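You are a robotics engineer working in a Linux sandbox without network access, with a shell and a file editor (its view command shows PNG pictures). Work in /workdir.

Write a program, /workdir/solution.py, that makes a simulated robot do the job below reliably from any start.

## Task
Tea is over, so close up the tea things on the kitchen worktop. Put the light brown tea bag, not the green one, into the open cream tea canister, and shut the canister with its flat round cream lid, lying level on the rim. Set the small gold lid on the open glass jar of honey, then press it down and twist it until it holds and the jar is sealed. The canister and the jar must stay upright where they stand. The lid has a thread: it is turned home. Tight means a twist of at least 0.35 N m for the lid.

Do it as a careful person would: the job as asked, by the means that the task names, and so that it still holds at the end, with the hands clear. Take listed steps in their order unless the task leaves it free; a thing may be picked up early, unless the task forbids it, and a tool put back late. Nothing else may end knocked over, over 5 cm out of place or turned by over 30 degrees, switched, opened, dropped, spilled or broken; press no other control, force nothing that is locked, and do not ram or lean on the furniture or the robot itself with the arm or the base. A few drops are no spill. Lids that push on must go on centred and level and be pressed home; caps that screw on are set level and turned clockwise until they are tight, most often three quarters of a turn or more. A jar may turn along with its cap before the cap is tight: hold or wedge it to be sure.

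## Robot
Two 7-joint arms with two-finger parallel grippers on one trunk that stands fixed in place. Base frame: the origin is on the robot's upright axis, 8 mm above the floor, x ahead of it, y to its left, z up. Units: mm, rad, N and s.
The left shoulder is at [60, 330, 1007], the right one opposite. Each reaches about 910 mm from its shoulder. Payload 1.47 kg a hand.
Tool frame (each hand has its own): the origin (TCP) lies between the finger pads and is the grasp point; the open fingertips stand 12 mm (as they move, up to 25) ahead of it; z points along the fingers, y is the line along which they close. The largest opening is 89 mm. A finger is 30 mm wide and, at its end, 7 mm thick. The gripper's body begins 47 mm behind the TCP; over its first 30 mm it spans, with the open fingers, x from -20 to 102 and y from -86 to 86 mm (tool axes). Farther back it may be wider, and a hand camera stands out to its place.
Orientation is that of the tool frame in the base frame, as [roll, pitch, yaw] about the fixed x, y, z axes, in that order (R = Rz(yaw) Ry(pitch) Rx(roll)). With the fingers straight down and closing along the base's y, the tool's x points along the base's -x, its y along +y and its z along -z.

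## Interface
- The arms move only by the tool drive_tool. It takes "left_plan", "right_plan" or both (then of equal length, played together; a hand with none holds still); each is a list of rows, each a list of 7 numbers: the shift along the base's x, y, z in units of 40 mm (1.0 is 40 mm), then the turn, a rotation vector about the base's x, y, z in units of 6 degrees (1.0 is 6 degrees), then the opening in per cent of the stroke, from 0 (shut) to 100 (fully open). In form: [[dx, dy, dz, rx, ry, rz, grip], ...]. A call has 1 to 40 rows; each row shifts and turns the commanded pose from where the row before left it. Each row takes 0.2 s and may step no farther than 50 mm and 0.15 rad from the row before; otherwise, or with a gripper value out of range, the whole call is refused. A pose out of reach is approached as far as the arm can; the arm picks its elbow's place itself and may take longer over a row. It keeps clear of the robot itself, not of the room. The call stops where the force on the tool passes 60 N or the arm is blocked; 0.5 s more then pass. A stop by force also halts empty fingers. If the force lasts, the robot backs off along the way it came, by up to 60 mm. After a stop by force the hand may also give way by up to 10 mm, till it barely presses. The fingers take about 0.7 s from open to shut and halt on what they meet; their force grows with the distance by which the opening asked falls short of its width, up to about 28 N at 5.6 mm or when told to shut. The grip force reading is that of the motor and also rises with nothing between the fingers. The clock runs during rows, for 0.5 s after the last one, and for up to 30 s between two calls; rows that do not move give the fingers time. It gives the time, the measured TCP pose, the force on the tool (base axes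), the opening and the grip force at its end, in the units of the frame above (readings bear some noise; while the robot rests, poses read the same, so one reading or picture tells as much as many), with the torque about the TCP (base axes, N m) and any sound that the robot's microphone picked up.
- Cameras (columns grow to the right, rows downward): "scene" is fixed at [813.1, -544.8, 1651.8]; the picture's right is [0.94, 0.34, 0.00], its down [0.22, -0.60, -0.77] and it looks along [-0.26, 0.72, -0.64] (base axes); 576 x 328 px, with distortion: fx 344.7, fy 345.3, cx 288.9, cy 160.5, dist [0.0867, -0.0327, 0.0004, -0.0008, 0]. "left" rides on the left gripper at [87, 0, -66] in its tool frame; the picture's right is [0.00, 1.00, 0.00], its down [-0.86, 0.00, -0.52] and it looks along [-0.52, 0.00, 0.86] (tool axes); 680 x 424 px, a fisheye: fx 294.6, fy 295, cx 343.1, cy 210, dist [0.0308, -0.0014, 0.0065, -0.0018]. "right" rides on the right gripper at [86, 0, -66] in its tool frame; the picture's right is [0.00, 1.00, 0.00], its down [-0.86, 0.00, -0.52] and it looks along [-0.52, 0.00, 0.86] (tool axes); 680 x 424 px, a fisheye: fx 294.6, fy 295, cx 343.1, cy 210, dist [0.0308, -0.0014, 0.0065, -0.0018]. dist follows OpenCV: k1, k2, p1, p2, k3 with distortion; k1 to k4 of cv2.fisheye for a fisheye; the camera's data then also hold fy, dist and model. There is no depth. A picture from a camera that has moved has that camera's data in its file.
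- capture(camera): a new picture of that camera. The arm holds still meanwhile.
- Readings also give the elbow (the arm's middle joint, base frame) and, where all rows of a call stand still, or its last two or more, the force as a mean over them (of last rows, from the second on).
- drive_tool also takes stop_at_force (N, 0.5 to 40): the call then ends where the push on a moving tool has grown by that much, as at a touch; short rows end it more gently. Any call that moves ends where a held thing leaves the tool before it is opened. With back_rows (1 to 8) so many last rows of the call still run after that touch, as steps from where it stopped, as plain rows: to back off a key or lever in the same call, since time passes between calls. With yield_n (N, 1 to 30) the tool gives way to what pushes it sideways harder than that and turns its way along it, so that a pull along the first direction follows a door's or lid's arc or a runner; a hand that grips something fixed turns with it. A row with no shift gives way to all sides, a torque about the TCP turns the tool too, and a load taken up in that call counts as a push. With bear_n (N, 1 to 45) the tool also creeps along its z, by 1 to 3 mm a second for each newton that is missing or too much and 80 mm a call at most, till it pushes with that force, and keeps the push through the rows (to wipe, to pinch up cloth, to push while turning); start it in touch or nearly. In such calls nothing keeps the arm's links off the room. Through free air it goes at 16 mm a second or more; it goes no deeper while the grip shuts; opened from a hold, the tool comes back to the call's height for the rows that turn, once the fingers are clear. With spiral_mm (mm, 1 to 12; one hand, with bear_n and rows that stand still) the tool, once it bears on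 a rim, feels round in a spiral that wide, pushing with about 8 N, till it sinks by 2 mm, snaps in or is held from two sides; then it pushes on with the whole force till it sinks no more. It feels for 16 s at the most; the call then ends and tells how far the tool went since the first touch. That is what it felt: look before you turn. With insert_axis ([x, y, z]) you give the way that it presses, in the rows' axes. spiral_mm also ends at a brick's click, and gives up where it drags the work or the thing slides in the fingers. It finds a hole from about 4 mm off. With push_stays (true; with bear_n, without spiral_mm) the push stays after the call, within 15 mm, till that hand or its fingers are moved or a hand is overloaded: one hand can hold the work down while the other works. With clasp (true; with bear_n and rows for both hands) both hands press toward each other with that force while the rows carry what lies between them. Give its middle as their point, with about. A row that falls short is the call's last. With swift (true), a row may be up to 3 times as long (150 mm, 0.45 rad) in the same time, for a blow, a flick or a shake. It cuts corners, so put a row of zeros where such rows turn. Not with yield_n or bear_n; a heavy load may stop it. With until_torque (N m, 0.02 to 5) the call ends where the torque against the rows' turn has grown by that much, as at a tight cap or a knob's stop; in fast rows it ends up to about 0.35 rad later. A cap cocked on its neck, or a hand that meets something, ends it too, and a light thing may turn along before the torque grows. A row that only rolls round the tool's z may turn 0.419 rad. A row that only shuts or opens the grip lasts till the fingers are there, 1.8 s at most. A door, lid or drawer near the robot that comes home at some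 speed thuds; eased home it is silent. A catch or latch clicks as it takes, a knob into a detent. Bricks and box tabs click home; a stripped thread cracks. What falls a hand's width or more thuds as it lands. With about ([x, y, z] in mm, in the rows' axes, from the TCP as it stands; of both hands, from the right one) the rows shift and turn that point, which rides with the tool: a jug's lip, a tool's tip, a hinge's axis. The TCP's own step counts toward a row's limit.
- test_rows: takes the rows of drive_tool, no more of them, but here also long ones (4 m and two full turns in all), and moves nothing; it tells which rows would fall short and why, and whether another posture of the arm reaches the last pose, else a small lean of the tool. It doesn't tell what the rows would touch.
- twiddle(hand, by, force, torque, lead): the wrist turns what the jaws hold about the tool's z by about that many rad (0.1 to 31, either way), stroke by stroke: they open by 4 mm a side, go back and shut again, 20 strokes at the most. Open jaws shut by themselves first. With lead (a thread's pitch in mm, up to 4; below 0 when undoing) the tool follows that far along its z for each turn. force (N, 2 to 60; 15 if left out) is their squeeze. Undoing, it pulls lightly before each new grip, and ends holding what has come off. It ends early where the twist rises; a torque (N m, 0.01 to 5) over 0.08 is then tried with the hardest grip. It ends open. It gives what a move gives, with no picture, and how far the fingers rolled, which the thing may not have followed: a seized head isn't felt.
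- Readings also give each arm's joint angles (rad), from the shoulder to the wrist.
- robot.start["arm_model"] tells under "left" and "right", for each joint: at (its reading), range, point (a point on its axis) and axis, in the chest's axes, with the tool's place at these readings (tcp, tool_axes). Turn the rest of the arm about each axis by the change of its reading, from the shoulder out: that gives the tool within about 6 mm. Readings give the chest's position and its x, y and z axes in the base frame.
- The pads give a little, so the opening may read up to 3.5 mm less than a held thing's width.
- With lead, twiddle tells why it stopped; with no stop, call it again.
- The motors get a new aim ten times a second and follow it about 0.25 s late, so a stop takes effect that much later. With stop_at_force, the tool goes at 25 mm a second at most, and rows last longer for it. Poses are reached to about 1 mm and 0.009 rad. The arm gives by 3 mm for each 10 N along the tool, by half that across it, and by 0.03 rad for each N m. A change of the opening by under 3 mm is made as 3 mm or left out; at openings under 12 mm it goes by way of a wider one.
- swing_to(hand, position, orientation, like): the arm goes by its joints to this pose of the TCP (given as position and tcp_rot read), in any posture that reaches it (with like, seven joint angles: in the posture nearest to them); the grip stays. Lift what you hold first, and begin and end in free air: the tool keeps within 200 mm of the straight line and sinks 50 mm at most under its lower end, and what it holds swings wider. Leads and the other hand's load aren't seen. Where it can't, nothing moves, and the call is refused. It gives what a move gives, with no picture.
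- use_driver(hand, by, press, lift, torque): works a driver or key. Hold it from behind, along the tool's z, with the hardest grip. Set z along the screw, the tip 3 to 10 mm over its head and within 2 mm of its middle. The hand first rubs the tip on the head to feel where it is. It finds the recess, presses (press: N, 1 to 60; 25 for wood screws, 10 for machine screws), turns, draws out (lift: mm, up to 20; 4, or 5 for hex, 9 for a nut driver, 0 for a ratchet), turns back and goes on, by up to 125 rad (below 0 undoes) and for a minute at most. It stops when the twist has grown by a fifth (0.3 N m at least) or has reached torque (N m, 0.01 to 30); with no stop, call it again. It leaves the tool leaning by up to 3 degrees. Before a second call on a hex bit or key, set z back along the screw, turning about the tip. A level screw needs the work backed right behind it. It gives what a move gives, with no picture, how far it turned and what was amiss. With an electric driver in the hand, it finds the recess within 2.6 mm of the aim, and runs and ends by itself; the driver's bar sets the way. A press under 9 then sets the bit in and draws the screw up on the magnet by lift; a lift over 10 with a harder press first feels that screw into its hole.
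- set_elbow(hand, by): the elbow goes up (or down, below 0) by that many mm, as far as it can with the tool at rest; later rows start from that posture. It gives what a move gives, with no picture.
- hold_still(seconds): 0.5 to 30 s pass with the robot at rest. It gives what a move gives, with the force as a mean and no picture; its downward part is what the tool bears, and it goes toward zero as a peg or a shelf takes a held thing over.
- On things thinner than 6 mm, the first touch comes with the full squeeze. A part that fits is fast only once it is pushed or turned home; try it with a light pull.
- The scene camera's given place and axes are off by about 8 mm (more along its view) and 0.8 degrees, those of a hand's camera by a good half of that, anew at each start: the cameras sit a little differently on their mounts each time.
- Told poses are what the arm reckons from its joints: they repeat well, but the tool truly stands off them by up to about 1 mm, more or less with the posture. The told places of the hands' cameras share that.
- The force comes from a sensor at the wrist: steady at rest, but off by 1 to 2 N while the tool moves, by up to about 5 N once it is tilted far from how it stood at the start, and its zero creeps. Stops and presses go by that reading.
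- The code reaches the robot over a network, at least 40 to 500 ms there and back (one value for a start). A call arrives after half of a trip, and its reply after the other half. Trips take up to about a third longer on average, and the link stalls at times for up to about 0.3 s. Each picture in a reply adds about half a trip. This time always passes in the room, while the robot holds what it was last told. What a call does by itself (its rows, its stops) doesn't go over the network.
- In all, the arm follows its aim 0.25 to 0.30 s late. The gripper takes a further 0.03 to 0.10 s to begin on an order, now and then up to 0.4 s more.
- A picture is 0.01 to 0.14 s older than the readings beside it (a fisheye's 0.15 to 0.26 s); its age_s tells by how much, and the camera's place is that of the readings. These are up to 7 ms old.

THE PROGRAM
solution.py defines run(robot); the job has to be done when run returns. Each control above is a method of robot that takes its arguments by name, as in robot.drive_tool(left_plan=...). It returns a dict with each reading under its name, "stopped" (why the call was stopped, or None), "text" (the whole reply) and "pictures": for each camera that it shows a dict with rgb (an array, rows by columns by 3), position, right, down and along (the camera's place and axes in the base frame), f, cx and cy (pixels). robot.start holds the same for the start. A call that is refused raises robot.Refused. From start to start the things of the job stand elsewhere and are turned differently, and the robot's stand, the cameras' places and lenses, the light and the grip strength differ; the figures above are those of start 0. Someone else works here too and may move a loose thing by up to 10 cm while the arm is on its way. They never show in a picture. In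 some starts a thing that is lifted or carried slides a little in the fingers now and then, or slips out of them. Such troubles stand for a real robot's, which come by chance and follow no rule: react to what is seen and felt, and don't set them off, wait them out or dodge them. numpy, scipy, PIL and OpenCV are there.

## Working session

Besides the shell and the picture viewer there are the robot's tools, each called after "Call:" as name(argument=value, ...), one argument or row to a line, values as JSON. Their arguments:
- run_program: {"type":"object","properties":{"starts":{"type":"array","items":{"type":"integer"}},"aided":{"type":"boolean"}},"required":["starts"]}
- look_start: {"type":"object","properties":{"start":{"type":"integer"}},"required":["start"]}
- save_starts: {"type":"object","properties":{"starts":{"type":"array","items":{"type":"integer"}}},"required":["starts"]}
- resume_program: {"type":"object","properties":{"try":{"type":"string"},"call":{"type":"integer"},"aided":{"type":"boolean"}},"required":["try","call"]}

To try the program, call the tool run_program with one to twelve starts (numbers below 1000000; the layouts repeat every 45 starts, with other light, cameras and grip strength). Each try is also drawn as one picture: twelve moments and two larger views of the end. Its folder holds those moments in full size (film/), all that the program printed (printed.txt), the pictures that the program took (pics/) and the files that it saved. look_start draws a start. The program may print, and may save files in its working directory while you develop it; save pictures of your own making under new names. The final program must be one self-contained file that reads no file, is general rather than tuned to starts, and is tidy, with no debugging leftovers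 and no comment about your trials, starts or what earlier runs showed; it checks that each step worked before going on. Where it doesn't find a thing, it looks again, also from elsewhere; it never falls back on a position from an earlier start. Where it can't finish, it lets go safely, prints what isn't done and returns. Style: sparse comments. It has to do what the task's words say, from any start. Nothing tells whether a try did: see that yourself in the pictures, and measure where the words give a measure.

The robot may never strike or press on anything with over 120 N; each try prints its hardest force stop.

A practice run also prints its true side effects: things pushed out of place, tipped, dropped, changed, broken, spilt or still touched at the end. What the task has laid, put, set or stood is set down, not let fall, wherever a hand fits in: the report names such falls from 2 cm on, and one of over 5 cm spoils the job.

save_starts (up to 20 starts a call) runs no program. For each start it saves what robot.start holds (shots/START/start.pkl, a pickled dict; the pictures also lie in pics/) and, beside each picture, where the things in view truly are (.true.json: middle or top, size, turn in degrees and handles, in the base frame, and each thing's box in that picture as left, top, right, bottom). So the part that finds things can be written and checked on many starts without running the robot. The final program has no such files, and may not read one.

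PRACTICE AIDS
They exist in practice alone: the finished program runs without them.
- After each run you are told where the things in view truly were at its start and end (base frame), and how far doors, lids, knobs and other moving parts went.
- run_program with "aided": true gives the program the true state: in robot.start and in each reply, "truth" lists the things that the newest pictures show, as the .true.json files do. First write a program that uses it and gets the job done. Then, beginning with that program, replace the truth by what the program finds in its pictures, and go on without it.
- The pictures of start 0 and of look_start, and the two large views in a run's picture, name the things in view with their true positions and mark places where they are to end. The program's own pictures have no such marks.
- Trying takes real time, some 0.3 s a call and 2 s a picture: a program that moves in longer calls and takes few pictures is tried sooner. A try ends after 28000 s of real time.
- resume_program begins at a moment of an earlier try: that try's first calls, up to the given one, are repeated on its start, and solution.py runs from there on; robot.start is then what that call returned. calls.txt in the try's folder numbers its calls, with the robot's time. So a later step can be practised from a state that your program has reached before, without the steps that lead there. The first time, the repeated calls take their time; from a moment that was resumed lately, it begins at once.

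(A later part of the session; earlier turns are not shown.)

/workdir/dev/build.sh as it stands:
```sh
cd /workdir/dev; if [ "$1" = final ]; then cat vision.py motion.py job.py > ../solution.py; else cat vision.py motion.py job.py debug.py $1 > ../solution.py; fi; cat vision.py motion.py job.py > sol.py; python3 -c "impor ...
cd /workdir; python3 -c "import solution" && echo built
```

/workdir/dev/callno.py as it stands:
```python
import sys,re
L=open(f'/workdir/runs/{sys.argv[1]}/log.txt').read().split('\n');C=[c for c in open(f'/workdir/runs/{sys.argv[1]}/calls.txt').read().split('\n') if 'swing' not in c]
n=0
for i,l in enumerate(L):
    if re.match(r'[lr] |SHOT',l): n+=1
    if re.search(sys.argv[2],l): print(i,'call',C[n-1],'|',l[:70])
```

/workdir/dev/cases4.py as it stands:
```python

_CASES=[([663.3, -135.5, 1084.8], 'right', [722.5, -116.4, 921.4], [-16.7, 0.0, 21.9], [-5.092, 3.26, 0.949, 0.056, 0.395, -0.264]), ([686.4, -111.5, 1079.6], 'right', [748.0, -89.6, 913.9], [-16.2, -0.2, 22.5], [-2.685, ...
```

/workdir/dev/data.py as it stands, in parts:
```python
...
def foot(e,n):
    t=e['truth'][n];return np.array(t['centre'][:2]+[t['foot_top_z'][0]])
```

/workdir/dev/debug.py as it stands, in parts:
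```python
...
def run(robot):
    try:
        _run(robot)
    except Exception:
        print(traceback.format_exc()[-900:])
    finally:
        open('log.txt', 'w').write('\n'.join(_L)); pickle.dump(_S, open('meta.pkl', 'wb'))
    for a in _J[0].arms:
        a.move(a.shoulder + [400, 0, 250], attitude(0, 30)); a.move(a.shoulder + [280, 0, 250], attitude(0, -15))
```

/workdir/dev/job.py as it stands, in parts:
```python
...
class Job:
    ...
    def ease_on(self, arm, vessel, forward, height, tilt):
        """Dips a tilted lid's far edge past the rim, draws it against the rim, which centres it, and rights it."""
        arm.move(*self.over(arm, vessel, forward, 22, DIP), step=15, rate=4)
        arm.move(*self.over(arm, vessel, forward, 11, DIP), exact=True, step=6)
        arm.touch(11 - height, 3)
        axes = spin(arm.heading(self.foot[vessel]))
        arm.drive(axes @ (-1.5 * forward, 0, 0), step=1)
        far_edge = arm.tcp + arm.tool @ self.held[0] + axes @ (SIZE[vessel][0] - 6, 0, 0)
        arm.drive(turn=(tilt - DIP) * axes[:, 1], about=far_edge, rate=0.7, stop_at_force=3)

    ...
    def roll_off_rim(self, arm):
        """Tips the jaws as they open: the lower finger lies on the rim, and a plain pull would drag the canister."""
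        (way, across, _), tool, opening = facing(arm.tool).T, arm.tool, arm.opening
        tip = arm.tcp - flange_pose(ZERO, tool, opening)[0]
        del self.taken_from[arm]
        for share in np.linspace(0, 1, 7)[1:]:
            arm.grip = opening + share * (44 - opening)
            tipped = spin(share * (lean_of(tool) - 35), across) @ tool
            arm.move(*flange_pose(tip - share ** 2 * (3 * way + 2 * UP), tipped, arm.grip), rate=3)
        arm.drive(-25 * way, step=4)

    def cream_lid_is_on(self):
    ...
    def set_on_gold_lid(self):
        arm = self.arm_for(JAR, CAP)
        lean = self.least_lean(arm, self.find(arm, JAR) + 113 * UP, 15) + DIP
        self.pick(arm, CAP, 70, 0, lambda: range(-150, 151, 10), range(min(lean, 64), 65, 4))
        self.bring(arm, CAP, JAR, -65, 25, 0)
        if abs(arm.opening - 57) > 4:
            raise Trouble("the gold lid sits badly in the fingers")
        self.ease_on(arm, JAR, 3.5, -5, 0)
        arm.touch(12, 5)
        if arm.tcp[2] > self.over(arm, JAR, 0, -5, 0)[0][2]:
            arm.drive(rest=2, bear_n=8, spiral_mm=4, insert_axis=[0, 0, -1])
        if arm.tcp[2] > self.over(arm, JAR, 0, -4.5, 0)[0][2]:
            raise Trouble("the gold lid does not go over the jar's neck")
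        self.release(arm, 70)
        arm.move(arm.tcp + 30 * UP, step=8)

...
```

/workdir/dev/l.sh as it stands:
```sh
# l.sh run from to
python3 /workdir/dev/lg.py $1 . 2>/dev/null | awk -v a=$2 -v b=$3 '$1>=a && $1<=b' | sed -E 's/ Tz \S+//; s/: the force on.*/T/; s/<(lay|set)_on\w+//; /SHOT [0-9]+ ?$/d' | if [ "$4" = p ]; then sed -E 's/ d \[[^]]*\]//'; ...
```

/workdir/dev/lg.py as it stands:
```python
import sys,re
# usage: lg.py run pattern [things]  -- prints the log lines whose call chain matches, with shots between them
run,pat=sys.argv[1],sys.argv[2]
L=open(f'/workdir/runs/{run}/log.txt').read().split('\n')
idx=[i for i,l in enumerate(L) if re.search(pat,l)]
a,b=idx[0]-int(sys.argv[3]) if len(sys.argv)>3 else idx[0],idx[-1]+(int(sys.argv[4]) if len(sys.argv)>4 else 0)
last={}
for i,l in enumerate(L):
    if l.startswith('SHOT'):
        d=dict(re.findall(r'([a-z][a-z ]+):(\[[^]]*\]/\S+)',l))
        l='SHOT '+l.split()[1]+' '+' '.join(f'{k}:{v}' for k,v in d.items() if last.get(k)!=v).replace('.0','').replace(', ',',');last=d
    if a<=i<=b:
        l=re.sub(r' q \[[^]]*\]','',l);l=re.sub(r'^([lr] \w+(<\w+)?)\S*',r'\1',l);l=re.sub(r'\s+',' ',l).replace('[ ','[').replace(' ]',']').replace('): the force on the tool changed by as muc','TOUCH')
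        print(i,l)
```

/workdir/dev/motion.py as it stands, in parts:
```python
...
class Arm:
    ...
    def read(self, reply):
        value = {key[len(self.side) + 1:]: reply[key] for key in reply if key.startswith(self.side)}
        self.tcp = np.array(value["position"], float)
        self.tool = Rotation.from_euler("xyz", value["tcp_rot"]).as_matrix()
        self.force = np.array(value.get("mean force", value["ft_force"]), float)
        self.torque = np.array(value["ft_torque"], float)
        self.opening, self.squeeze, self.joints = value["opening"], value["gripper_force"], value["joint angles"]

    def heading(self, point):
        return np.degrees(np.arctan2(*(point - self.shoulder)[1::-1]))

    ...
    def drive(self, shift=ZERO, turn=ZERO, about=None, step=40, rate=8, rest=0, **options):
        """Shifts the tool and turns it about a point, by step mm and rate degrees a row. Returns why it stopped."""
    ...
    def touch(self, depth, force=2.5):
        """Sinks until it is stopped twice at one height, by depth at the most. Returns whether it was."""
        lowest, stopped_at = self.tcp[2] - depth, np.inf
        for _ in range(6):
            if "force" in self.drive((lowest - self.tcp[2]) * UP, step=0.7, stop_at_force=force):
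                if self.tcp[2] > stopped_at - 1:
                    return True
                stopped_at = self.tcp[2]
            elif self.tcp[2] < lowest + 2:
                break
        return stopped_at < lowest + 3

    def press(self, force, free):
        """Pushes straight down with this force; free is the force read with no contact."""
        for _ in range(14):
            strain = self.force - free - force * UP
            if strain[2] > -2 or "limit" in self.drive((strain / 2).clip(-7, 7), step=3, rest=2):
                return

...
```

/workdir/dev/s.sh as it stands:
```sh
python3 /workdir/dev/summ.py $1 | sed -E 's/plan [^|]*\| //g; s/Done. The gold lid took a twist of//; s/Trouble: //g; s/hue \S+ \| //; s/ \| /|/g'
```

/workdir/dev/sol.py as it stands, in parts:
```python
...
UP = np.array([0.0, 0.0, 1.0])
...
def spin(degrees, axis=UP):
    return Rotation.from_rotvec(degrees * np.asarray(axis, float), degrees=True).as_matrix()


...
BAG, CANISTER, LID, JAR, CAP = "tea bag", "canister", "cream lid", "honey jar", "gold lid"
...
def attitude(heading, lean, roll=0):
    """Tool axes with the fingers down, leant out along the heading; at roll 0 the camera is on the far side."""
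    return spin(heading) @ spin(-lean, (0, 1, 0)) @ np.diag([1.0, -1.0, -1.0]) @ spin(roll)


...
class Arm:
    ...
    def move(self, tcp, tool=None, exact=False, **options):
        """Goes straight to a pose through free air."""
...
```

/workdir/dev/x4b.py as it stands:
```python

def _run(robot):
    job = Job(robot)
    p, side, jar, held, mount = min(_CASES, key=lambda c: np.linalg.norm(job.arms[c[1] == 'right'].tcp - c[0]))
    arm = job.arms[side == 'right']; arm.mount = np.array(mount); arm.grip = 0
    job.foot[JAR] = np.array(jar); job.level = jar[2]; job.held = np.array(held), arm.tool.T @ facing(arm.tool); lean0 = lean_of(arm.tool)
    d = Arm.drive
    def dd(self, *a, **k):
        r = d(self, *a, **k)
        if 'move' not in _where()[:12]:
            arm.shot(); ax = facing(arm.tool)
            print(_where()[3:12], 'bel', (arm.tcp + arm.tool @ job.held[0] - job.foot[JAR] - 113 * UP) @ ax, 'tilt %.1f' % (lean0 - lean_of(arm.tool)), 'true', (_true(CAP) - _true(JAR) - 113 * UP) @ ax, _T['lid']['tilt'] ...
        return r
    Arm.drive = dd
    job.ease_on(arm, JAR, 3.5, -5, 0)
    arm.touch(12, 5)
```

Call:
resume_program(
  try="045_start237",
  call=136,
  aided=true,
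)

```text
start 237: the program ran to its end; ended at 305 s after 24 calls; force stops 0; side effects: s clover honey jar/cap is still touched; picture: runs/047_start237/film.png
truly, at the start (base frame, mm): breakfast tea bag middle [720.0, 161.0, 919.0], turned 0.0 degrees; tea canister middle [850.0, 181.0, 983.0], turned 0.0 degrees; tea canister lid middle [750.0, 311.0, 928.0], turned 0.0 degrees; clover honey jar middle [748.0, -90.0, 972.0], turned -78.0 degrees
truly, at the end (base frame, mm): breakfast tea bag middle [830.0, 185.0, 923.0], turned -11.0 degrees; tea canister middle [832.0, 184.0, 983.0], turned -2.0 degrees; tea canister lid middle [832.0, 184.0, 1055.0], turned -11.0 degrees; clover honey jar middle [729.0, -109.0, 972.0], turned -81.0 degrees; lid middle [326.0, -329.0, 1245.0], turned -15.0 degrees
truly, parts that move: kettle lid turns from 0 (shut) to 82 (open) degrees: -0 at the start, -0 to -0 on the way, -0 at the end; cutlery unit right drawer slides from 0 (shut) to 417 (open) mm: 0 at the start, 0 to 0 on the way, 0 at the end; cutlery unit left drawer slides from 0 (shut) to 417 (open) mm: 0 at the start, 0 to 0 on the way, 0 at the end
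touch<eas bel [ 3.4 -0.3 -2.9] tilt 9.1 true [ 5.4  0.2 -2. ] 9 F [ 0.2 -0.1 -0.2] !
touch<eas bel [ 3.5 -0.3 -2.9] tilt 9.1 true [ 5.4  0.2 -3. ] 9 F [ 0.5 -0.1  1.4] 
touch<eas bel [ 3.2 -0.3 -3. ] tilt 8.9 true [ 5.4  0.2 -3. ] 9 F [ 0.3 -0.   4. ] 
touch<eas bel [ 3.2 -0.1 -3. ] tilt 8.8 true [ 5.  -0.7 -3. ] 9 F [-0.2  0.1  5.7] 
touch<eas bel [ 3.1 -0.1 -3.1] tilt 8.7 true [ 5.1 -0.7 -3. ] 9 F [-0.2 -0.3  7.4] 
ease_on<r bel [-0.9  0.  -3.3] tilt 8.6 true [ 5.  -0.7 -3. ] 9 F [ 1.3 -0.   8.6] 
ease_on<r bel [-1.4  0.6 -2.3] tilt 4.2 true [ 4.1 -0.4 -2. ] 5 F [ 0.1 -0.1  0.6] !
touch<run bel [-1.2  0.5 -2.2] tilt 4.0 true [ 4.1 -0.4 -2. ] 5 F [-0.1  0.1  0.5] !
touch<run bel [-1.   0.6 -2.2] tilt 4.0 true [ 5.  -0.7 -2. ] 5 F [-0.  -0.1  0.6] !
```

Call:
resume_program(
  try="040_start98",
  call=189,
  aided=true,
)

```text
start 98: the program ran to its end; ended at 366 s after 20 calls; force stops 0; side effects: tea canister was pushed out of place; s clover honey jar/cap is still touched; picture: runs/048_start98/film.png
truly, at the start (base frame, mm): breakfast tea bag middle [685.0, 237.0, 910.0], turned 5.0 degrees; tea canister middle [813.0, 268.0, 974.0], turned 5.0 degrees; tea canister lid middle [702.0, 389.0, 920.0], turned 5.0 degrees; clover honey jar middle [772.0, -65.0, 963.0], turned -85.0 degrees
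truly, at the end (base frame, mm): breakfast tea bag middle [815.0, 392.0, 914.0], turned 6.0 degrees; tea canister middle [824.0, 394.0, 974.0], turned 12.0 degrees; tea canister lid middle [824.0, 394.0, 1047.0], turned 4.0 degrees; clover honey jar middle [752.0, -78.0, 963.0], turned -84.0 degrees; lid middle [325.0, -330.0, 1254.0], turned -2.0 degrees
truly, parts that move: kettle lid turns from 0 (shut) to 82 (open) degrees: -0 at the start, -0 to -0 on the way, -0 at the end; cutlery unit right drawer slides from 0 (shut) to 417 (open) mm: 0 at the start, 0 to 0 on the way, 0 at the end
touch<eas bel [ 3.3 -0.  -1.1] tilt 8.7 true [5.4 0.1 0. ] 4 F [0.4 0.9 1.7] !
touch<eas bel [ 3.1  0.  -1.1] tilt 8.7 true [4.4 0.5 0. ] 4 F [0.4 0.8 1.9] !
ease_on<r bel [-1.5  0.1 -1.5] tilt 8.7 true [1.3 0.6 0. ] 4 F [0.7 0.5 0.8] 
ease_on<r bel [-1.  -0.5 -5.5] tilt -0.1 true [-0.9  0.3 -5. ] 5 F [1.2 0.8 1.3] 
touch<run bel [-1.6  0.1 -6.9] tilt -0.1 true [-0.9  0.3 -6. ] 5 F [0.7 1.2 2.1] !
touch<run bel [-1.7  0.2 -6.9] tilt -0.1 true [-0.9  0.3 -6. ] 5 F [1.2 0.8 1.7] !
```

Call:
resume_program(
  try="045_start225",
  call=148,
  aided=true,
)

```text
start 225: the program ran to its end; ended at 266 s after 27 calls; force stops 0; side effects: s clover honey jar/cap is still touched; picture: runs/049_start225/film.png
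truly, at the start (base frame, mm): breakfast tea bag middle [681.0, 265.0, 910.0], turned 7.0 degrees; tea canister middle [808.0, 300.0, 974.0], turned 7.0 degrees; tea canister lid middle [693.0, 418.0, 920.0], turned 7.0 degrees; clover honey jar middle [734.0, -45.0, 963.0], turned -123.0 degrees
truly, at the end (base frame, mm): breakfast tea bag middle [810.0, 298.0, 914.0], turned -2.0 degrees; tea canister middle [812.0, 297.0, 974.0], turned 6.0 degrees; tea canister lid middle [812.0, 297.0, 1047.0], turned -3.0 degrees; clover honey jar middle [718.0, -61.0, 963.0], turned -126.0 degrees; lid middle [324.0, -330.0, 1245.0], turned -48.0 degrees
truly, parts that move: kettle lid turns from 0 (shut) to 82 (open) degrees: -0 at the start, -0 to -0 on the way, -0 at the end; cutlery unit right drawer slides from 0 (shut) to 417 (open) mm: 0 at the start, 0 to 0 on the way, 0 at the end; cutlery unit left drawer slides from 0 (shut) to 417 (open) mm: 0 at the start, 0 to 0 on the way, 0 at the end
touch<eas bel [ 3.8 -0.  -2.1] tilt 8.8 true [ 6.7  0.5 -1. ] 9 F [0.7 0.9 2.1] !
touch<eas bel [ 3.9 -0.  -2.2] tilt 8.6 true [ 6.7  0.4 -1. ] 9 F [1.1 1.3 4. ] 
touch<eas bel [ 4.1  0.2 -2.4] tilt 8.4 true [ 6.7  0.4 -1. ] 8 F [0.8 1.1 6.5] 
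touch<eas bel [ 3.4 -0.2 -3.1] tilt 8.8 true [ 6.3 -0.5 -2. ] 10 F [0.7 1.1 2.1] !
touch<eas bel [ 3.5 -0.1 -3. ] tilt 8.7 true [ 6.3 -0.4 -2. ] 9 F [1.6 1.  3.1] 
ease_on<r bel [-1.1 -0.6 -3.6] tilt 8.7 true [ 3.2 -0.2 -2. ] 10 F [1.8 0.1 4. ] 
ease_on<r bel [-0.9 -0.8 -2.7] tilt 5.4 true [ 3.2 -0.2 -2. ] 6 F [0.  0.3 4.3] !
touch<run bel [-0.  -0.5 -4.9] tilt 5.2 true [ 2.2  0.2 -3. ] 11 F [0.7 0.4 1.2] !
touch<run bel [ 0.2 -0.5 -4.3] tilt 5.2 true [ 2.6  1.1 -3. ] 11 F [0.9 0.4 1.9] !
```

```bash
cd /workdir/dev && sh l.sh 045_start237 76 104;  sh l.sh 045_start236 82 104
```

```text
76 l pinch_lid d [19.6 -1.1 0.1] F [-0.7 -0.8 0.7] op 28.1 G 0.0 
77 l jaws<pinch_lid d [0. 0. -0.4] F [-0.3 -0.9 0.5] op 22.8 G 28.2 
78 l move<pinch_lid d [9.7 0. 30.6] F [-0.3 -0.5 -0.7] op 22.8 G 28.4 
79 l move<pinch_lid d [0. -0.2 146.] F [-0.4 -0.9 -0.2] op 22.8 G 27.6 
80 SHOT 19 cream lid:[767,311,1105]/0/1
81 HELD cream lid [-0.5 8.4 65.3] from [-0.3 -1.1 68.] share 0.98 tilt 0.8 1 err [0.6 1.4 -0.6]
82 l move<travel d [86.7 -121.1 10.8] F [0. -0.8 -0.6] op 22.3 G 28.4 
83 SHOT 20 cream lid:[850,181,1108]/-9/9
84 HELD cream lid [-0.1 8.2 65.4] from [-0.5 8.4 65.3] share 0.75 tilt 8.8 9 err [-0.3 1.9 -0.7]
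85 STILL canister True ['0.92', '0.91', '0.49'] err [1. 1.7 -1.6]
86 l move<ease_on d [-0.8 -0.8 -23.6] F [-0.3 -0.6 -0.5] op 22.3 G 28.0 
87 l move<ease_on d [0.2 1.2 -11.1] F [-0.1 -0.6 -0.3] op 22.3 G 28.0 
88 l touch<ease_on d [0.5 -0.1 -7.2] F [-0.2 -0.4 -0.4] op 22.3 G 27.4 
89 l ease_on d [5.3 -0.9 -0.2] F [-0.2 -0.5 -0.5] op 22.3 G 27.7 
90 l ease_on d [-3.7 0.6 -9.9] F [0.5 -0.4 0.1] op 22.3 G 27.5 
91 l touch d [0.2 0.1 -3.9] F [-0.3 -0.9 1.] op 22.3 G 28.0 T
92 l touch d [-0.1 0.1 -0.1] F [-0.2 -0.8 1.3] op 22.3 G 27.7 T
93 l move<roll_off_rim d [2.3 -0.5 1.8] F [-0.2 -0.5 1.3] op 25.5 G 0.0 
94 l move<roll_off_rim d [2.6 -0.8 1.6] F [-0.2 -0.7 0.4] op 29.7 G 0.1 
95 l move<roll_off_rim d [1.3 0.5 1.2] F [-0.5 -0.8 0.9] op 33.6 G 0.1 
96 l move<roll_off_rim d [3.3 -1.4 0.5] F [-0.7 -0.3 2.1] op 36.3 G 0.0 
97 l move<roll_off_rim d [2.1 0.7 0.5] F [0. -0.9 2.] op 40.0 G 0.1 
98 l move<roll_off_rim d [2.4 -1.5 0.1] F [-0.2 -0.7 1.6] op 43.9 G 0.0 
99 l roll_off_rim d [-24.8 4.8 0.1] F [0.4 -0.6 1.5] op 43.9 G 0.1 
100 l move<travel d [0. 0.2 38.5] F [-0.8 -1. -0.1] op 88.8 G 0.1 
101 l move<travel d [6.1 -73.5 1.2] F [-0.1 -0.3 0.4] op 88.8 G 0.1 
102 SHOT 21 tea bag:[824,186,923]/-10/0 canister:[825,185,983]/-2/0 cream lid:[827,185,1059]/-11/4
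103 l move<travel d [13. 69. 0.2] F [-0.2 -0.5 0.3] op 88.8 G 0.1 
82 HELD cream lid [-1.9 -8.3 69.5] from [-0. 1. 68.1] share 0.85 tilt 26.2 26 err [0.5 -3.7 1.2]
83 l move<travel d [81.1 -112.4 -0.6] F [0.1 -0.5 -0.6] op 18.5 G 28.3 
84 SHOT 20 cream lid:[815,178,1112]/-7/9
85 HELD cream lid [-0.2 -8.1 69.7] from [-1.9 -8.3 69.5] share 0.95 tilt 9.0 9 err [1.2 -2.1 1.2]
86 STILL canister True ['0.91', '0.90', '0.43'] err [-0.5 -1.4 -0.2]
87 l move<ease_on d [-2.3 -2.3 -24.3] F [0.2 -0.2 -0.5] op 18.5 G 28.3 
88 l move<ease_on d [1.7 0.9 -8.5] F [0. -0.5 -0.4] op 18.5 G 28.3 
89 l move<ease_on d [-1.6 -0.5 -1.5] F [0.1 -0.4 -0.7] op 18.5 G 27.7 
90 l touch<ease_on d [-0.2 0. -8.] F [0.2 -0.6 -0.4] op 18.5 G 27.8 
91 l ease_on d [5.6 -1. 0.1] F [0.1 -0.4 -0.5] op 18.5 G 27.8 
92 l ease_on d [-2.5 1. -12.1] F [0. -0.3 0.1] op 18.5 G 27.8 
93 l touch d [0. -0.1 0.] F [0.4 -0.5 1.1] op 18.5 G 27.7 T
94 l touch d [0. 0. 0.] F [0.5 -0.4 1.5] op 18.5 G 27.7 T
95 l move<roll_off_rim d [2.3 -1.1 4.5] F [0.1 -0.2 1.2] op 22.0 G 0.0 
96 l move<roll_off_rim d [3.9 0.4 3.7] F [0. -0.3 0.2] op 26.8 G 0.0 
97 l move<roll_off_rim d [3.2 -1.8 2.8] F [0. -0.3 -0.4] op 30.8 G 0.5 
98 l move<roll_off_rim d [4.5 -0.4 2.9] F [-0.1 -0.3 -0.6] op 35.2 G 0.4 
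99 l move<roll_off_rim d [4.9 -0.9 1.4] F [0.2 -0.3 -0.1] op 40.0 G 0.0 
100 l move<roll_off_rim d [4. -0.3 0.1] F [-0.1 -0.4 -0.1] op 43.9 G 0.0 
101 l roll_off_rim d [-24.3 4.3 -0.8] F [0.1 -0.2 -0.1] op 43.9 G 0.0 
102 l move<travel d [-0.3 0.2 41.2] F [0.2 -0.4 -0.3] op 88.8 G 0.0 
103 l move<travel d [6.9 -72.4 0.] F [0. 0. -0.1] op 88.8 G 0.0 
104 SHOT 21 tea bag:[814,174,928]/-12/0 canister:[815,175,988]/2/0 cream lid:[816,175,1064]/-7/4
```

```bash
cd /workdir/dev && python3 - <<'E'
s=open('motion.py').read()
old=s[s.index("        for _ in range(6):\n            if \"force\""):s.index("    def press(self")]
new='''        for _ in range(6):
            stopped = "force" in self.drive((lowest - self.tcp[2]) * UP, step=0.7, stop_at_force=force)
            if self.tcp[2] > stopped_at - 1:
                return True
            if stopped:
                stopped_at = self.tcp[2]
            elif self.tcp[2] < lowest + 2:
                break
        return stopped_at < lowest + 3

'''
s=s.replace(old,new)
open('motion.py','w').write(s)
s=open('job.py').read()
s=s.replace('''        arm.drive(-25 * way, step=4)
''','''        arm.drive(3 * UP - 2 * way, step=1)
        arm.drive(-20 * way, step=4)
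''')
s=s.replace('''        arm.touch(11 - height, 3)
        axes = spin(arm.heading(self.foot[vessel]))
        arm.drive(axes @ (-1.5 * forward, 0, 0), step=1)
''','''        if arm.touch(11 - height, 3):
            arm.drive(1.5 * UP)
        axes = spin(arm.heading(self.foot[vessel]))
        arm.drive(axes @ (-1.7 * forward, 0, 0), step=1)
''')
s=s.replace("self.ease_on(arm, JAR, 3.5, -5, 0)","self.ease_on(arm, JAR, 3.5, -9, 0)")
open('job.py','w').write(s)
E
sed -i 's/3.5, -5, 0/3.5, -9, 0/' x4b.py; cat cases4.py x4b.py > x4.py; sh build.sh x4.py; python3 callno.py 045_start237 'roll_off' | head -1
```

```text
built
93 call 75 140.5 s drive_tool | l move<roll_off_rim<lay_on_cream_lid<guarded<accom p [ 800.7  193.  10
```

Call:
resume_program(
  try="045_start235",
  call=152,
  aided=true,
)

```text
start 235: the program ran to its end; ended at 290 s after 23 calls; force stops 0; side effects: s clover honey jar was pushed out of place; s clover honey jar/cap is still touched; picture: runs/050_start235/film.png
truly, at the start (base frame, mm): breakfast tea bag middle [672.0, 112.0, 924.0], turned -5.0 degrees; tea canister middle [804.0, 120.0, 988.0], turned -5.0 degrees; tea canister lid middle [716.0, 259.0, 933.0], turned -5.0 degrees; clover honey jar middle [723.0, -118.0, 977.0], turned -72.0 degrees
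truly, at the end (base frame, mm): tea canister middle [803.0, 120.0, 988.0], turned -8.0 degrees; tea canister lid middle [804.0, 120.0, 1060.0], turned -19.0 degrees; clover honey jar middle [673.0, -155.0, 977.0], turned -74.0 degrees; lid middle [325.0, -331.0, 1244.0], turned -6.0 degrees
touch<eas bel [ 2.8  0.1 -2. ] tilt 9.2 true [ 5.7  1.3 -1. ] 9 F [-0.3 -0.4  0.2] !
touch<eas bel [ 3.3  0.5 -2. ] tilt 9.2 true [ 6.3 -0.  -1. ] 9 F [-0.1 -0.3  0.3] !
ease_on<r bel [ 3.5  0.4 -1.1] tilt 9.1 true [ 6.3 -0.   0. ] 9 F [ 0.2 -0.3 -0.5] 
ease_on<r bel [-2.2  0.6 -1.1] tilt 9.1 true [0.3 0.9 0. ] 9 F [ 0.6 -0.5 -0.7] 
ease_on<r bel [-2.1 -0.2 -4.9] tilt 0.4 true [ 0.  0. -4.] 1 F [ 0.3  0.  -0.5] 
touch<run bel [ -2.8   0.3 -10.1] tilt 0.0 true [ 0.  0. -9.] 0 F [ 0.1 -0.   0.4] !
touch<run bel [ -2.9   0.2 -10. ] tilt -0.1 true [ 0.  0. -9.] 0 F [-0.3  0.1  0.5] !
```

Call:
resume_program(
  try="045_start237",
  call=136,
  aided=true,
)

```text
start 237: the program ran to its end; ended at 303 s after 20 calls; force stops 0; side effects: s clover honey jar was pushed out of place; s clover honey jar/cap is still touched; picture: runs/051_start237/film.png
truly, at the start (base frame, mm): breakfast tea bag middle [720.0, 161.0, 919.0], turned 0.0 degrees; tea canister middle [850.0, 181.0, 983.0], turned 0.0 degrees; tea canister lid middle [750.0, 311.0, 928.0], turned 0.0 degrees; clover honey jar middle [748.0, -90.0, 972.0], turned -78.0 degrees
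truly, at the end (base frame, mm): tea canister middle [832.0, 184.0, 983.0], turned -2.0 degrees; tea canister lid middle [832.0, 184.0, 1055.0], turned -11.0 degrees; clover honey jar middle [685.0, -138.0, 972.0], turned -83.0 degrees; lid middle [326.0, -330.0, 1246.0], turned -16.0 degrees
touch<eas bel [ 3.5 -0.4 -2.6] tilt 8.9 true [ 7.3 -0.5 -2. ] 9 F [0.  0.  0.1] !
touch<eas bel [ 3.5 -0.3 -2.6] tilt 8.9 true [ 7.3 -0.5 -2. ] 9 F [ 0.2  0.2 -0.1] !
ease_on<r bel [ 3.7 -0.3 -1.2] tilt 8.8 true [ 7.3 -0.5 -1. ] 9 F [ 0.1  0.2 -0.3] 
ease_on<r bel [-2.5  0.7 -0.9] tilt 8.8 true [1.3 0.6 0. ] 9 F [-0.1  0.1 -0.2] 
ease_on<r bel [-2.1  0.1 -5. ] tilt -0.0 true [-0.3 -0.9 -5. ] 0 F [ 0.2 -0.2 -0.4] 
touch<run bel [-1.8 -0.3 -9.6] tilt -0.1 true [ 0.  0. -9.] 0 F [ 0.1 -0.1  0.7] !
touch<run bel [-1.8 -0.1 -9.5] tilt 0.1 true [ 0.6 -1.3 -9. ] 1 F [ 0.3 -0.1  0.6] !
```

Call:
resume_program(
  try="045_start225",
  call=148,
  aided=true,
)

```text
start 225: the program ran to its end; ended at 263 s after 22 calls; force stops 0; side effects: s clover honey jar was pushed out of place; s clover honey jar/cap is still touched; picture: runs/052_start225/film.png
truly, at the start (base frame, mm): breakfast tea bag middle [681.0, 265.0, 910.0], turned 7.0 degrees; tea canister middle [808.0, 300.0, 974.0], turned 7.0 degrees; tea canister lid middle [693.0, 418.0, 920.0], turned 7.0 degrees; clover honey jar middle [734.0, -45.0, 963.0], turned -123.0 degrees
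truly, at the end (base frame, mm): tea canister middle [812.0, 297.0, 974.0], turned 6.0 degrees; tea canister lid middle [812.0, 297.0, 1047.0], turned -3.0 degrees; clover honey jar middle [698.0, -87.0, 963.0], turned -127.0 degrees; lid middle [325.0, -329.0, 1246.0], turned -45.0 degrees
touch<eas bel [ 2.9  0.1 -2.9] tilt 9.2 true [ 5.4 -0.1 -2. ] 9 F [0.7 0.7 2.1] !
touch<eas bel [ 2.7 -0.1 -3. ] tilt 9.2 true [ 5.4 -0.1 -2. ] 9 F [0.7 0.4 2. ] !
ease_on<r bel [ 2.9  0.3 -2.1] tilt 9.1 true [ 5.4 -0.2 -1. ] 9 F [1.  1.1 1. ] 
ease_on<r bel [-2.6  0.7 -1.3] tilt 9.1 true [0.4 0.9 0. ] 9 F [1.2 0.3 1.2] 
ease_on<r bel [-2.4  0.3 -6.1] tilt -0.0 true [-0.9  0.4 -5. ] 0 F [1.4 0.9 1.5] 
touch<run bel [-2.1  0.2 -9.6] tilt -0.1 true [ 0.  0. -8.] 0 F [1.5 0.5 2.1] !
touch<run bel [-2.   0.6 -9.6] tilt -0.1 true [ 0.  0. -8.] 0 F [1.6 0.9 2.2] !
```

```bash
cd /workdir/dev && python3 - <<'E'
s=open('debug.py').read()
s=s.replace('''        a.move(a.shoulder + [400, 0, 250], attitude(0, 30)); a.move''','''      with suppress(Exception):
        a.move(a.shoulder + [400, 0, 250], attitude(0, 30)); a.move''')
open('debug.py','w').write(s)
E
sh build.sh
```

```text
built
```

Call:
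run_program(
  starts=[237,284,285,286,287,288,290,291,292,293,295,297],
  aided=true,
)

```text
start 237: the program ran to its end; ended at 566 s after 282 calls; force stops 0; side effects: none; picture: runs/053_start237/film.png
truly, at the start (base frame, mm): breakfast tea bag middle [720.0, 161.0, 919.0], turned 0.0 degrees; tea canister middle [850.0, 181.0, 983.0], turned 0.0 degrees; tea canister lid middle [750.0, 311.0, 928.0], turned 0.0 degrees; clover honey jar middle [748.0, -90.0, 972.0], turned -78.0 degrees
truly, at the end (base frame, mm): tea canister middle [857.0, 180.0, 983.0], turned -1.0 degrees; tea canister lid middle [857.0, 180.0, 1055.0], turned -10.0 degrees; clover honey jar middle [743.0, -89.0, 972.0], turned -80.0 degrees
truly, parts that move: kettle lid turns from 0 (shut) to 82 (open) degrees: -0 at the start, -0 to -0 on the way, -0 at the end; cutlery unit right drawer slides from 0 (shut) to 417 (open) mm: 0 at the start, 0 to 0 on the way, 0 at the end; cutlery unit left drawer slides from 0 (shut) to 417 (open) mm: 0 at the start, 0 to 0 on the way, 0 at the end
Done. The gold lid took a twist of 0.47 N m.

start 284: the program ran to its end; ended at 481 s after 296 calls; force stops 0; side effects: none; picture: runs/053_start284/film.png
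truly, at the start (base frame, mm): breakfast tea bag middle [673.0, 191.0, 909.0], turned 3.0 degrees; tea canister middle [802.0, 217.0, 973.0], turned 3.0 degrees; tea canister lid middle [696.0, 342.0, 918.0], turned 3.0 degrees; clover honey jar middle [722.0, -78.0, 962.0], turned -71.0 degrees
truly, at the end (base frame, mm): tea canister middle [809.0, 217.0, 973.0], turned 3.0 degrees; tea canister lid middle [809.0, 217.0, 1045.0], turned -5.0 degrees; clover honey jar middle [716.0, -78.0, 962.0], turned -73.0 degrees
truly, parts that move: kettle lid turns from 0 (shut) to 82 (open) degrees: -0 at the start, -0 to -0 on the way, -0 at the end; cutlery unit right drawer slides from 0 (shut) to 417 (open) mm: 0 at the start, 0 to 0 on the way, 0 at the end; cutlery unit left drawer slides from 0 (shut) to 417 (open) mm: 0 at the start, 0 to 0 on the way, 0 at the end
Done. The gold lid took a twist of 0.54 N m.

start 285: the program ran to its end; ended at 465 s after 283 calls; force stops 0; side effects: none; picture: runs/053_start285/film.png
truly, at the start (base frame, mm): breakfast tea bag middle [712.0, 151.0, 911.0], turned 2.0 degrees; tea canister middle [841.0, 175.0, 975.0], turned 2.0 degrees; tea canister lid middle [737.0, 302.0, 920.0], turned 2.0 degrees; clover honey jar middle [761.0, -163.0, 964.0], turned -56.0 degrees
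truly, at the end (base frame, mm): tea canister middle [846.0, 172.0, 975.0], turned 1.0 degrees; tea canister lid middle [846.0, 172.0, 1047.0], turned -8.0 degrees; clover honey jar middle [755.0, -165.0, 964.0], turned -56.0 degrees
truly, parts that move: kettle lid turns from 0 (shut) to 82 (open) degrees: -0 at the start, -0 to -0 on the way, -0 at the end; cutlery unit right drawer slides from 0 (shut) to 417 (open) mm: 0 at the start, 0 to 0 on the way, 0 at the end
Done. The gold lid took a twist of 0.51 N m.

start 286: the program ran to its end; ended at 458 s after 278 calls; force stops 0; side effects: none; picture: runs/053_start286/film.png
truly, at the start (base frame, mm): breakfast tea bag middle [599.0, 8.0, 919.0], turned -4.0 degrees; tea canister middle [730.0, 18.0, 983.0], turned -4.0 degrees; tea canister lid middle [640.0, 155.0, 929.0], turned -4.0 degrees; clover honey jar middle [612.0, -221.0, 972.0], turned -108.0 degrees
truly, at the end (base frame, mm): tea canister middle [739.0, 13.0, 983.0], turned -5.0 degrees; tea canister lid middle [739.0, 13.0, 1056.0], turned -12.0 degrees; clover honey jar middle [609.0, -220.0, 972.0], turned -109.0 degrees; lid middle [609.0, -220.0, 1025.0], turned 104.0 degrees
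truly, parts that move: kettle lid turns from 0 (shut) to 82 (open) degrees: -0 at the start, -0 to -0 on the way, -0 at the end; cutlery unit right drawer slides from 0 (shut) to 417 (open) mm: 0 at the start, 0 to 0 on the way, 0 at the end
Done. The gold lid took a twist of 0.57 N m.

start 287: the program ran to its end; ended at 485 s after 279 calls; force stops 0; side effects: none; picture: runs/053_start287/film.png
truly, at the start (base frame, mm): breakfast tea bag middle [674.0, 247.0, 927.0], turned 3.0 degrees; tea canister middle [802.0, 273.0, 991.0], turned 3.0 degrees; tea canister lid middle [696.0, 398.0, 936.0], turned 3.0 degrees; clover honey jar middle [651.0, -131.0, 980.0], turned -62.0 degrees
truly, at the end (base frame, mm): tea canister middle [809.0, 272.0, 991.0], turned 3.0 degrees; tea canister lid middle [809.0, 272.0, 1063.0], turned -7.0 degrees; clover honey jar middle [648.0, -132.0, 980.0], turned -64.0 degrees; lid middle [648.0, -132.0, 1032.0], turned 30.0 degrees; small glass board middle [729.0, 340.0, 921.0], turned 3.0 degrees
truly, parts that move: kettle lid turns from 0 (shut) to 82 (open) degrees: -0 at the start, -0 to -0 on the way, -0 at the end; cutlery unit right drawer slides from 0 (shut) to 417 (open) mm: 0 at the start, 0 to 0 on the way, 0 at the end; cutlery unit left drawer slides from 0 (shut) to 417 (open) mm: 0 at the start, 0 to 0 on the way, 0 at the end
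Done. The gold lid took a twist of 0.68 N m.

start 288: the program ran to its end; ended at 507 s after 288 calls; force stops 0; side effects: none; picture: runs/053_start288/film.png
truly, at the start (base frame, mm): breakfast tea bag middle [665.0, 73.0, 910.0], turned -5.0 degrees; tea canister middle [796.0, 82.0, 974.0], turned -5.0 degrees; tea canister lid middle [707.0, 220.0, 920.0], turned -5.0 degrees; clover honey jar middle [688.0, -251.0, 963.0], turned 122.0 degrees
truly, at the end (base frame, mm): tea canister middle [802.0, 79.0, 974.0], turned -5.0 degrees; tea canister lid middle [802.0, 79.0, 1047.0], turned -14.0 degrees; clover honey jar middle [688.0, -249.0, 963.0], turned 125.0 degrees; lid middle [688.0, -249.0, 1016.0], turned 75.0 degrees
truly, parts that move: kettle lid turns from 0 (shut) to 82 (open) degrees: -0 at the start, -0 to -0 on the way, -0 at the end; cutlery unit right drawer slides from 0 (shut) to 417 (open) mm: 0 at the start, 0 to 0 on the way, 0 at the end; cutlery unit left drawer slides from 0 (shut) to 417 (open) mm: 0 at the start, 0 to 0 on the way, 0 at the end
Done. The gold lid took a twist of 0.55 N m.

start 290: the program ran to its end; ended at 464 s after 273 calls; force stops 0; side effects: none; picture: runs/053_start290/film.png
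truly, at the start (base frame, mm): breakfast tea bag middle [633.0, 57.0, 926.0], turned -6.0 degrees; tea canister middle [765.0, 64.0, 990.0], turned -6.0 degrees; tea canister lid middle [678.0, 203.0, 935.0], turned -6.0 degrees; clover honey jar middle [584.0, -185.0, 979.0], turned -139.0 degrees
truly, at the end (base frame, mm): tea canister middle [771.0, 61.0, 990.0], turned -6.0 degrees; tea canister lid middle [771.0, 61.0, 1062.0], turned -14.0 degrees; clover honey jar middle [581.0, -186.0, 979.0], turned -140.0 degrees; lid middle [581.0, -186.0, 1031.0], turned 100.0 degrees
truly, parts that move: kettle lid turns from 0 (shut) to 82 (open) degrees: -0 at the start, -0 to -0 on the way, -0 at the end; cutlery unit right drawer slides from 0 (shut) to 417 (open) mm: 0 at the start, 0 to 0 on the way, 0 at the end
Done. The gold lid took a twist of 0.74 N m.

start 291: the program ran to its end; ended at 614 s after 304 calls; force stops 0; side effects: none; picture: runs/053_start291/film.png
truly, at the start (base frame, mm): breakfast tea bag middle [569.0, 130.0, 922.0], turned 124.0 degrees; tea canister middle [741.0, 160.0, 986.0], turned 6.0 degrees; tea canister lid middle [627.0, 278.0, 932.0], turned 6.0 degrees; clover honey jar middle [795.0, -92.0, 975.0], turned -79.0 degrees
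truly, at the end (base frame, mm): tea canister middle [748.0, 154.0, 986.0], turned 7.0 degrees; tea canister lid middle [748.0, 154.0, 1059.0], turned -3.0 degrees; clover honey jar middle [791.0, -93.0, 975.0], turned -80.0 degrees
truly, parts that move: kettle lid turns from 0 (shut) to 82 (open) degrees: -0 at the start, -0 to -0 on the way, -0 at the end; cutlery unit right drawer slides from 0 (shut) to 417 (open) mm: 0 at the start, 0 to 0 on the way, 0 at the end; kettle switch turns from 0 (shut) to 14 (open) degrees: -0 at the start, -0 to -0 on the way, -0 at the end
Done. The gold lid took a twist of 0.74 N m.

start 292: the program ran to its end; ended at 471 s after 277 calls; force stops 0; side effects: none; picture: runs/053_start292/film.png
truly, at the start (base frame, mm): breakfast tea bag middle [709.0, 186.0, 918.0], turned -4.0 degrees; tea canister middle [840.0, 197.0, 982.0], turned -4.0 degrees; tea canister lid middle [748.0, 333.0, 927.0], turned -4.0 degrees; clover honey jar middle [724.0, -139.0, 971.0], turned -65.0 degrees
truly, at the end (base frame, mm): tea canister middle [847.0, 196.0, 982.0], turned -5.0 degrees; tea canister lid middle [847.0, 196.0, 1054.0], turned -14.0 degrees; clover honey jar middle [721.0, -141.0, 971.0], turned -70.0 degrees
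truly, parts that move: kettle lid turns from 0 (shut) to 82 (open) degrees: -0 at the start, -0 to -0 on the way, -0 at the end; cutlery unit right drawer slides from 0 (shut) to 417 (open) mm: 0 at the start, 0 to 0 on the way, 0 at the end; cutlery unit left drawer slides from 0 (shut) to 417 (open) mm: 0 at the start, 0 to 0 on the way, 0 at the end
Done. The gold lid took a twist of 0.65 N m.

start 293: the program ran to its end; ended at 538 s after 308 calls; force stops 0; side effects: none; picture: runs/053_start293/film.png
truly, at the start (base frame, mm): breakfast tea bag middle [678.0, 266.0, 909.0], turned 6.0 degrees; tea canister middle [805.0, 299.0, 973.0], turned 6.0 degrees; tea canister lid middle [692.0, 418.0, 918.0], turned 6.0 degrees; clover honey jar middle [834.0, -41.0, 962.0], turned -38.0 degrees
truly, at the end (base frame, mm): tea canister middle [812.0, 297.0, 973.0], turned 7.0 degrees; tea canister lid middle [812.0, 297.0, 1045.0], turned -4.0 degrees; clover honey jar middle [832.0, -41.0, 962.0], turned -40.0 degrees
truly, parts that move: kettle lid turns from 0 (shut) to 82 (open) degrees: -0 at the start, -0 to -0 on the way, -0 at the end; cutlery unit right drawer slides from 0 (shut) to 417 (open) mm: 0 at the start, 0 to 0 on the way, 0 at the end; cutlery unit left drawer slides from 0 (shut) to 417 (open) mm: 0 at the start, 0 to 0 on the way, 0 at the end
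Done. The gold lid took a twist of 0.49 N m.

start 295: the program ran to its end; ended at 540 s after 312 calls; force stops 0; side effects: none; picture: runs/053_start295/film.png
truly, at the start (base frame, mm): breakfast tea bag middle [695.0, 104.0, 920.0], turned -3.0 degrees; tea canister middle [826.0, 118.0, 984.0], turned -3.0 degrees; tea canister lid middle [732.0, 253.0, 929.0], turned -3.0 degrees; clover honey jar middle [646.0, -119.0, 973.0], turned -84.0 degrees
truly, at the end (base frame, mm): tea canister middle [832.0, 115.0, 984.0], turned -2.0 degrees; tea canister lid middle [832.0, 115.0, 1056.0], turned -8.0 degrees; clover honey jar middle [644.0, -118.0, 973.0], turned -85.0 degrees; lid middle [644.0, -118.0, 1025.0], turned 106.0 degrees
truly, parts that move: kettle lid turns from 0 (shut) to 82 (open) degrees: -0 at the start, -0 to -0 on the way, -0 at the end; cutlery unit right drawer slides from 0 (shut) to 417 (open) mm: 0 at the start, 0 to 0 on the way, 0 at the end; cutlery unit left drawer slides from 0 (shut) to 417 (open) mm: 0 at the start, 0 to 0 on the way, 0 at the end
Trouble: the cream lid slipped out of the fingers
Done. The gold lid took a twist of 0.55 N m.

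start 297: the program ran to its end; ended at 481 s after 292 calls; force stops 0; side effects: none; picture: runs/053_start297/film.png
truly, at the start (base frame, mm): breakfast tea bag middle [691.0, -9.0, 926.0], turned -5.0 degrees; tea canister middle [823.0, -1.0, 990.0], turned -5.0 degrees; tea canister lid middle [735.0, 138.0, 935.0], turned -5.0 degrees; clover honey jar middle [664.0, -289.0, 979.0], turned -1.0 degrees
truly, at the end (base frame, mm): breakfast tea bag middle [827.0, 2.0, 930.0], turned 23.0 degrees; tea canister middle [829.0, 3.0, 990.0], turned -6.0 degrees; tea canister lid middle [829.0, 3.0, 1062.0], turned -17.0 degrees; clover honey jar middle [663.0, -289.0, 979.0], turned -1.0 degrees; lid middle [663.0, -289.0, 1032.0], turned 104.0 degrees
truly, parts that move: kettle lid turns from 0 (shut) to 82 (open) degrees: -0 at the start, -0 to -0 on the way, -0 at the end; cutlery unit right drawer slides from 0 (shut) to 417 (open) mm: 0 at the start, 0 to 0 on the way, 0 at the end
Done. The gold lid took a twist of 0.49 N m.
```

```bash
cd /workdir/dev; sh s.sh 053 | sed -E 's/\|END.*//; s/\[[0-9]+\]S![a-z]+\|//g'
```

```text
237: lid T rel(2,0,78)t3 can(2,0)|[-0.1 -0.2 -0.1]|cap T rel(0,0,55)t0 y87 jar(-2,1)0|s259:47|cap T rel(0,0,52)t0 y181 jar(-4,1)-2|[-0.1 -0.1 -0.1]|[321] 0.47 N m.
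284: [45]H tea bag  s0.58 t0.2/3 e(5,1,4)|lid T rel(2,0,77)t4 can(2,0)|[0.7 0.6 0.3]|[192]H gold lid s0.81 t-0.1/0 e(-2,-0,-4)|cap T rel(0,0,55)t0 y89 jar(-3,0)-1|s274:54|cap T rel(0,0,52)t0 y179 jar(-5,0)-2|[2.1 2. 1.8]|[335] 0.54 N m.
285: [45]H tea bag  s0.66 t-7.7/8 e(3,2,1)|[81]H cream li s0.98 t14.8/14 e(0,3,-0)|[84]H cream li s0.95 t8.8/8 e(0,3,-1)|lid T rel(2,0,76)t5 can(-2,-1)|[1.6 1.8 1.6]|cap T rel(0,0,55)t0 y41 jar(-3,0)1|s219:-13|s262:51|cap T rel(0,0,52)t0 y132 jar(-6,-2)0|[1.8 1.7 1.8]|[320] 0.51 N m.
286: lid T rel(1,-1,78)t5 can(4,-1)|[0.4 0.4 0.3]|cap T rel(0,0,56)t0 y123 jar(-3,0)0|s264:57|cap T rel(0,0,53)t0 y213 jar(-3,0)-1|[1.4 1.5 1.4]|[315] 0.57 N m.
287: lid T rel(2,1,78)t3 can(2,-1)|[-0.2 -0.2 -0.2]|cap T rel(0,0,55)t0 y3 jar(-2,-1)0|s273:68|cap T rel(0,0,52)t0 y94 jar(-3,-1)-2|[0.8 0.7 0.8]|[313] 0.68 N m.
288: lid T rel(2,-1,77)t4 can(2,-1)|[0.3 0.3 0.2]|cap T rel(0,0,56)t0 y220 jar(-2,0)1|s269:55|cap T rel(0,0,53)t0 y310 jar(0,2)3|[1.5 1.5 1.5]|[326] 0.55 N m.
290: lid T rel(2,-1,77)t4 can(2,-1)|[0.1 0.2 0.3]|cap T rel(0,0,55)t0 y150 jar(-4,-1)0|s269:74|cap T rel(0,0,52)t0 y240 jar(-3,-1)-1|[-0.5 -0.5 -0.3]|[310] 0.74 N m.
291: [45]H tea bag  s0.72 t0.6/2 e(1,-1,2)|lid T rel(-1,0,77)t5 can(4,-5)|[0.8 0.8 1. ]|cap T rel(0,0,56)t0 y102 jar(-3,-1)0|s260:74|cap T rel(0,0,53)t0 y192 jar(-3,-1)-1|[-0.1 -0. 0.1]|[345] 0.74 N m.
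292: lid T rel(1,0,77)t4 can(2,0)|[0.7 0.5 0.4]|cap T rel(0,0,55)t0 y47 jar(-3,0)0|s275:65|cap T rel(0,0,52)t0 y137 jar(-2,-2)-5|[1.7 1.3 1.3]|[314] 0.65 N m.
293: lid T rel(1,-2,78)t3 can(3,0)|[1.4 1.4 1.3]|cap T rel(0,0,55)t0 y57 jar(-1,0)-1|s266:49|cap T rel(0,0,52)t0 y148 jar(-1,0)-2|[-1.2 -1.1 -1.1]|[348] 0.49 N m.
295: [82]the cream lid slipped out of the fingers|[88]N!lid|lid F rel(-72,134,-55)t0 can(0,0)|lid T rel(1,0,77)t3 can(3,-2)|[1.1 0.9 1. ]|cap T rel(0,0,55)t0 y101 jar(-2,-1)0|s272:36|s277:55|cap T rel(0,0,52)t0 y191 jar(-2,1)-1|[0.9 0.9 0.9]|[353] 0.55 N m.
297: lid T rel(0,1,78)t3 can(3,1)|[0.5 0.3 0.4]|cap T rel(0,0,55)t0 y10 jar(-3,0)0|s200:20|s250:49|cap T rel(0,0,53)t0 y105 jar(-1,0)0|[-0.2 -0.5 -0.3]|[328] 0.49 N m.
```

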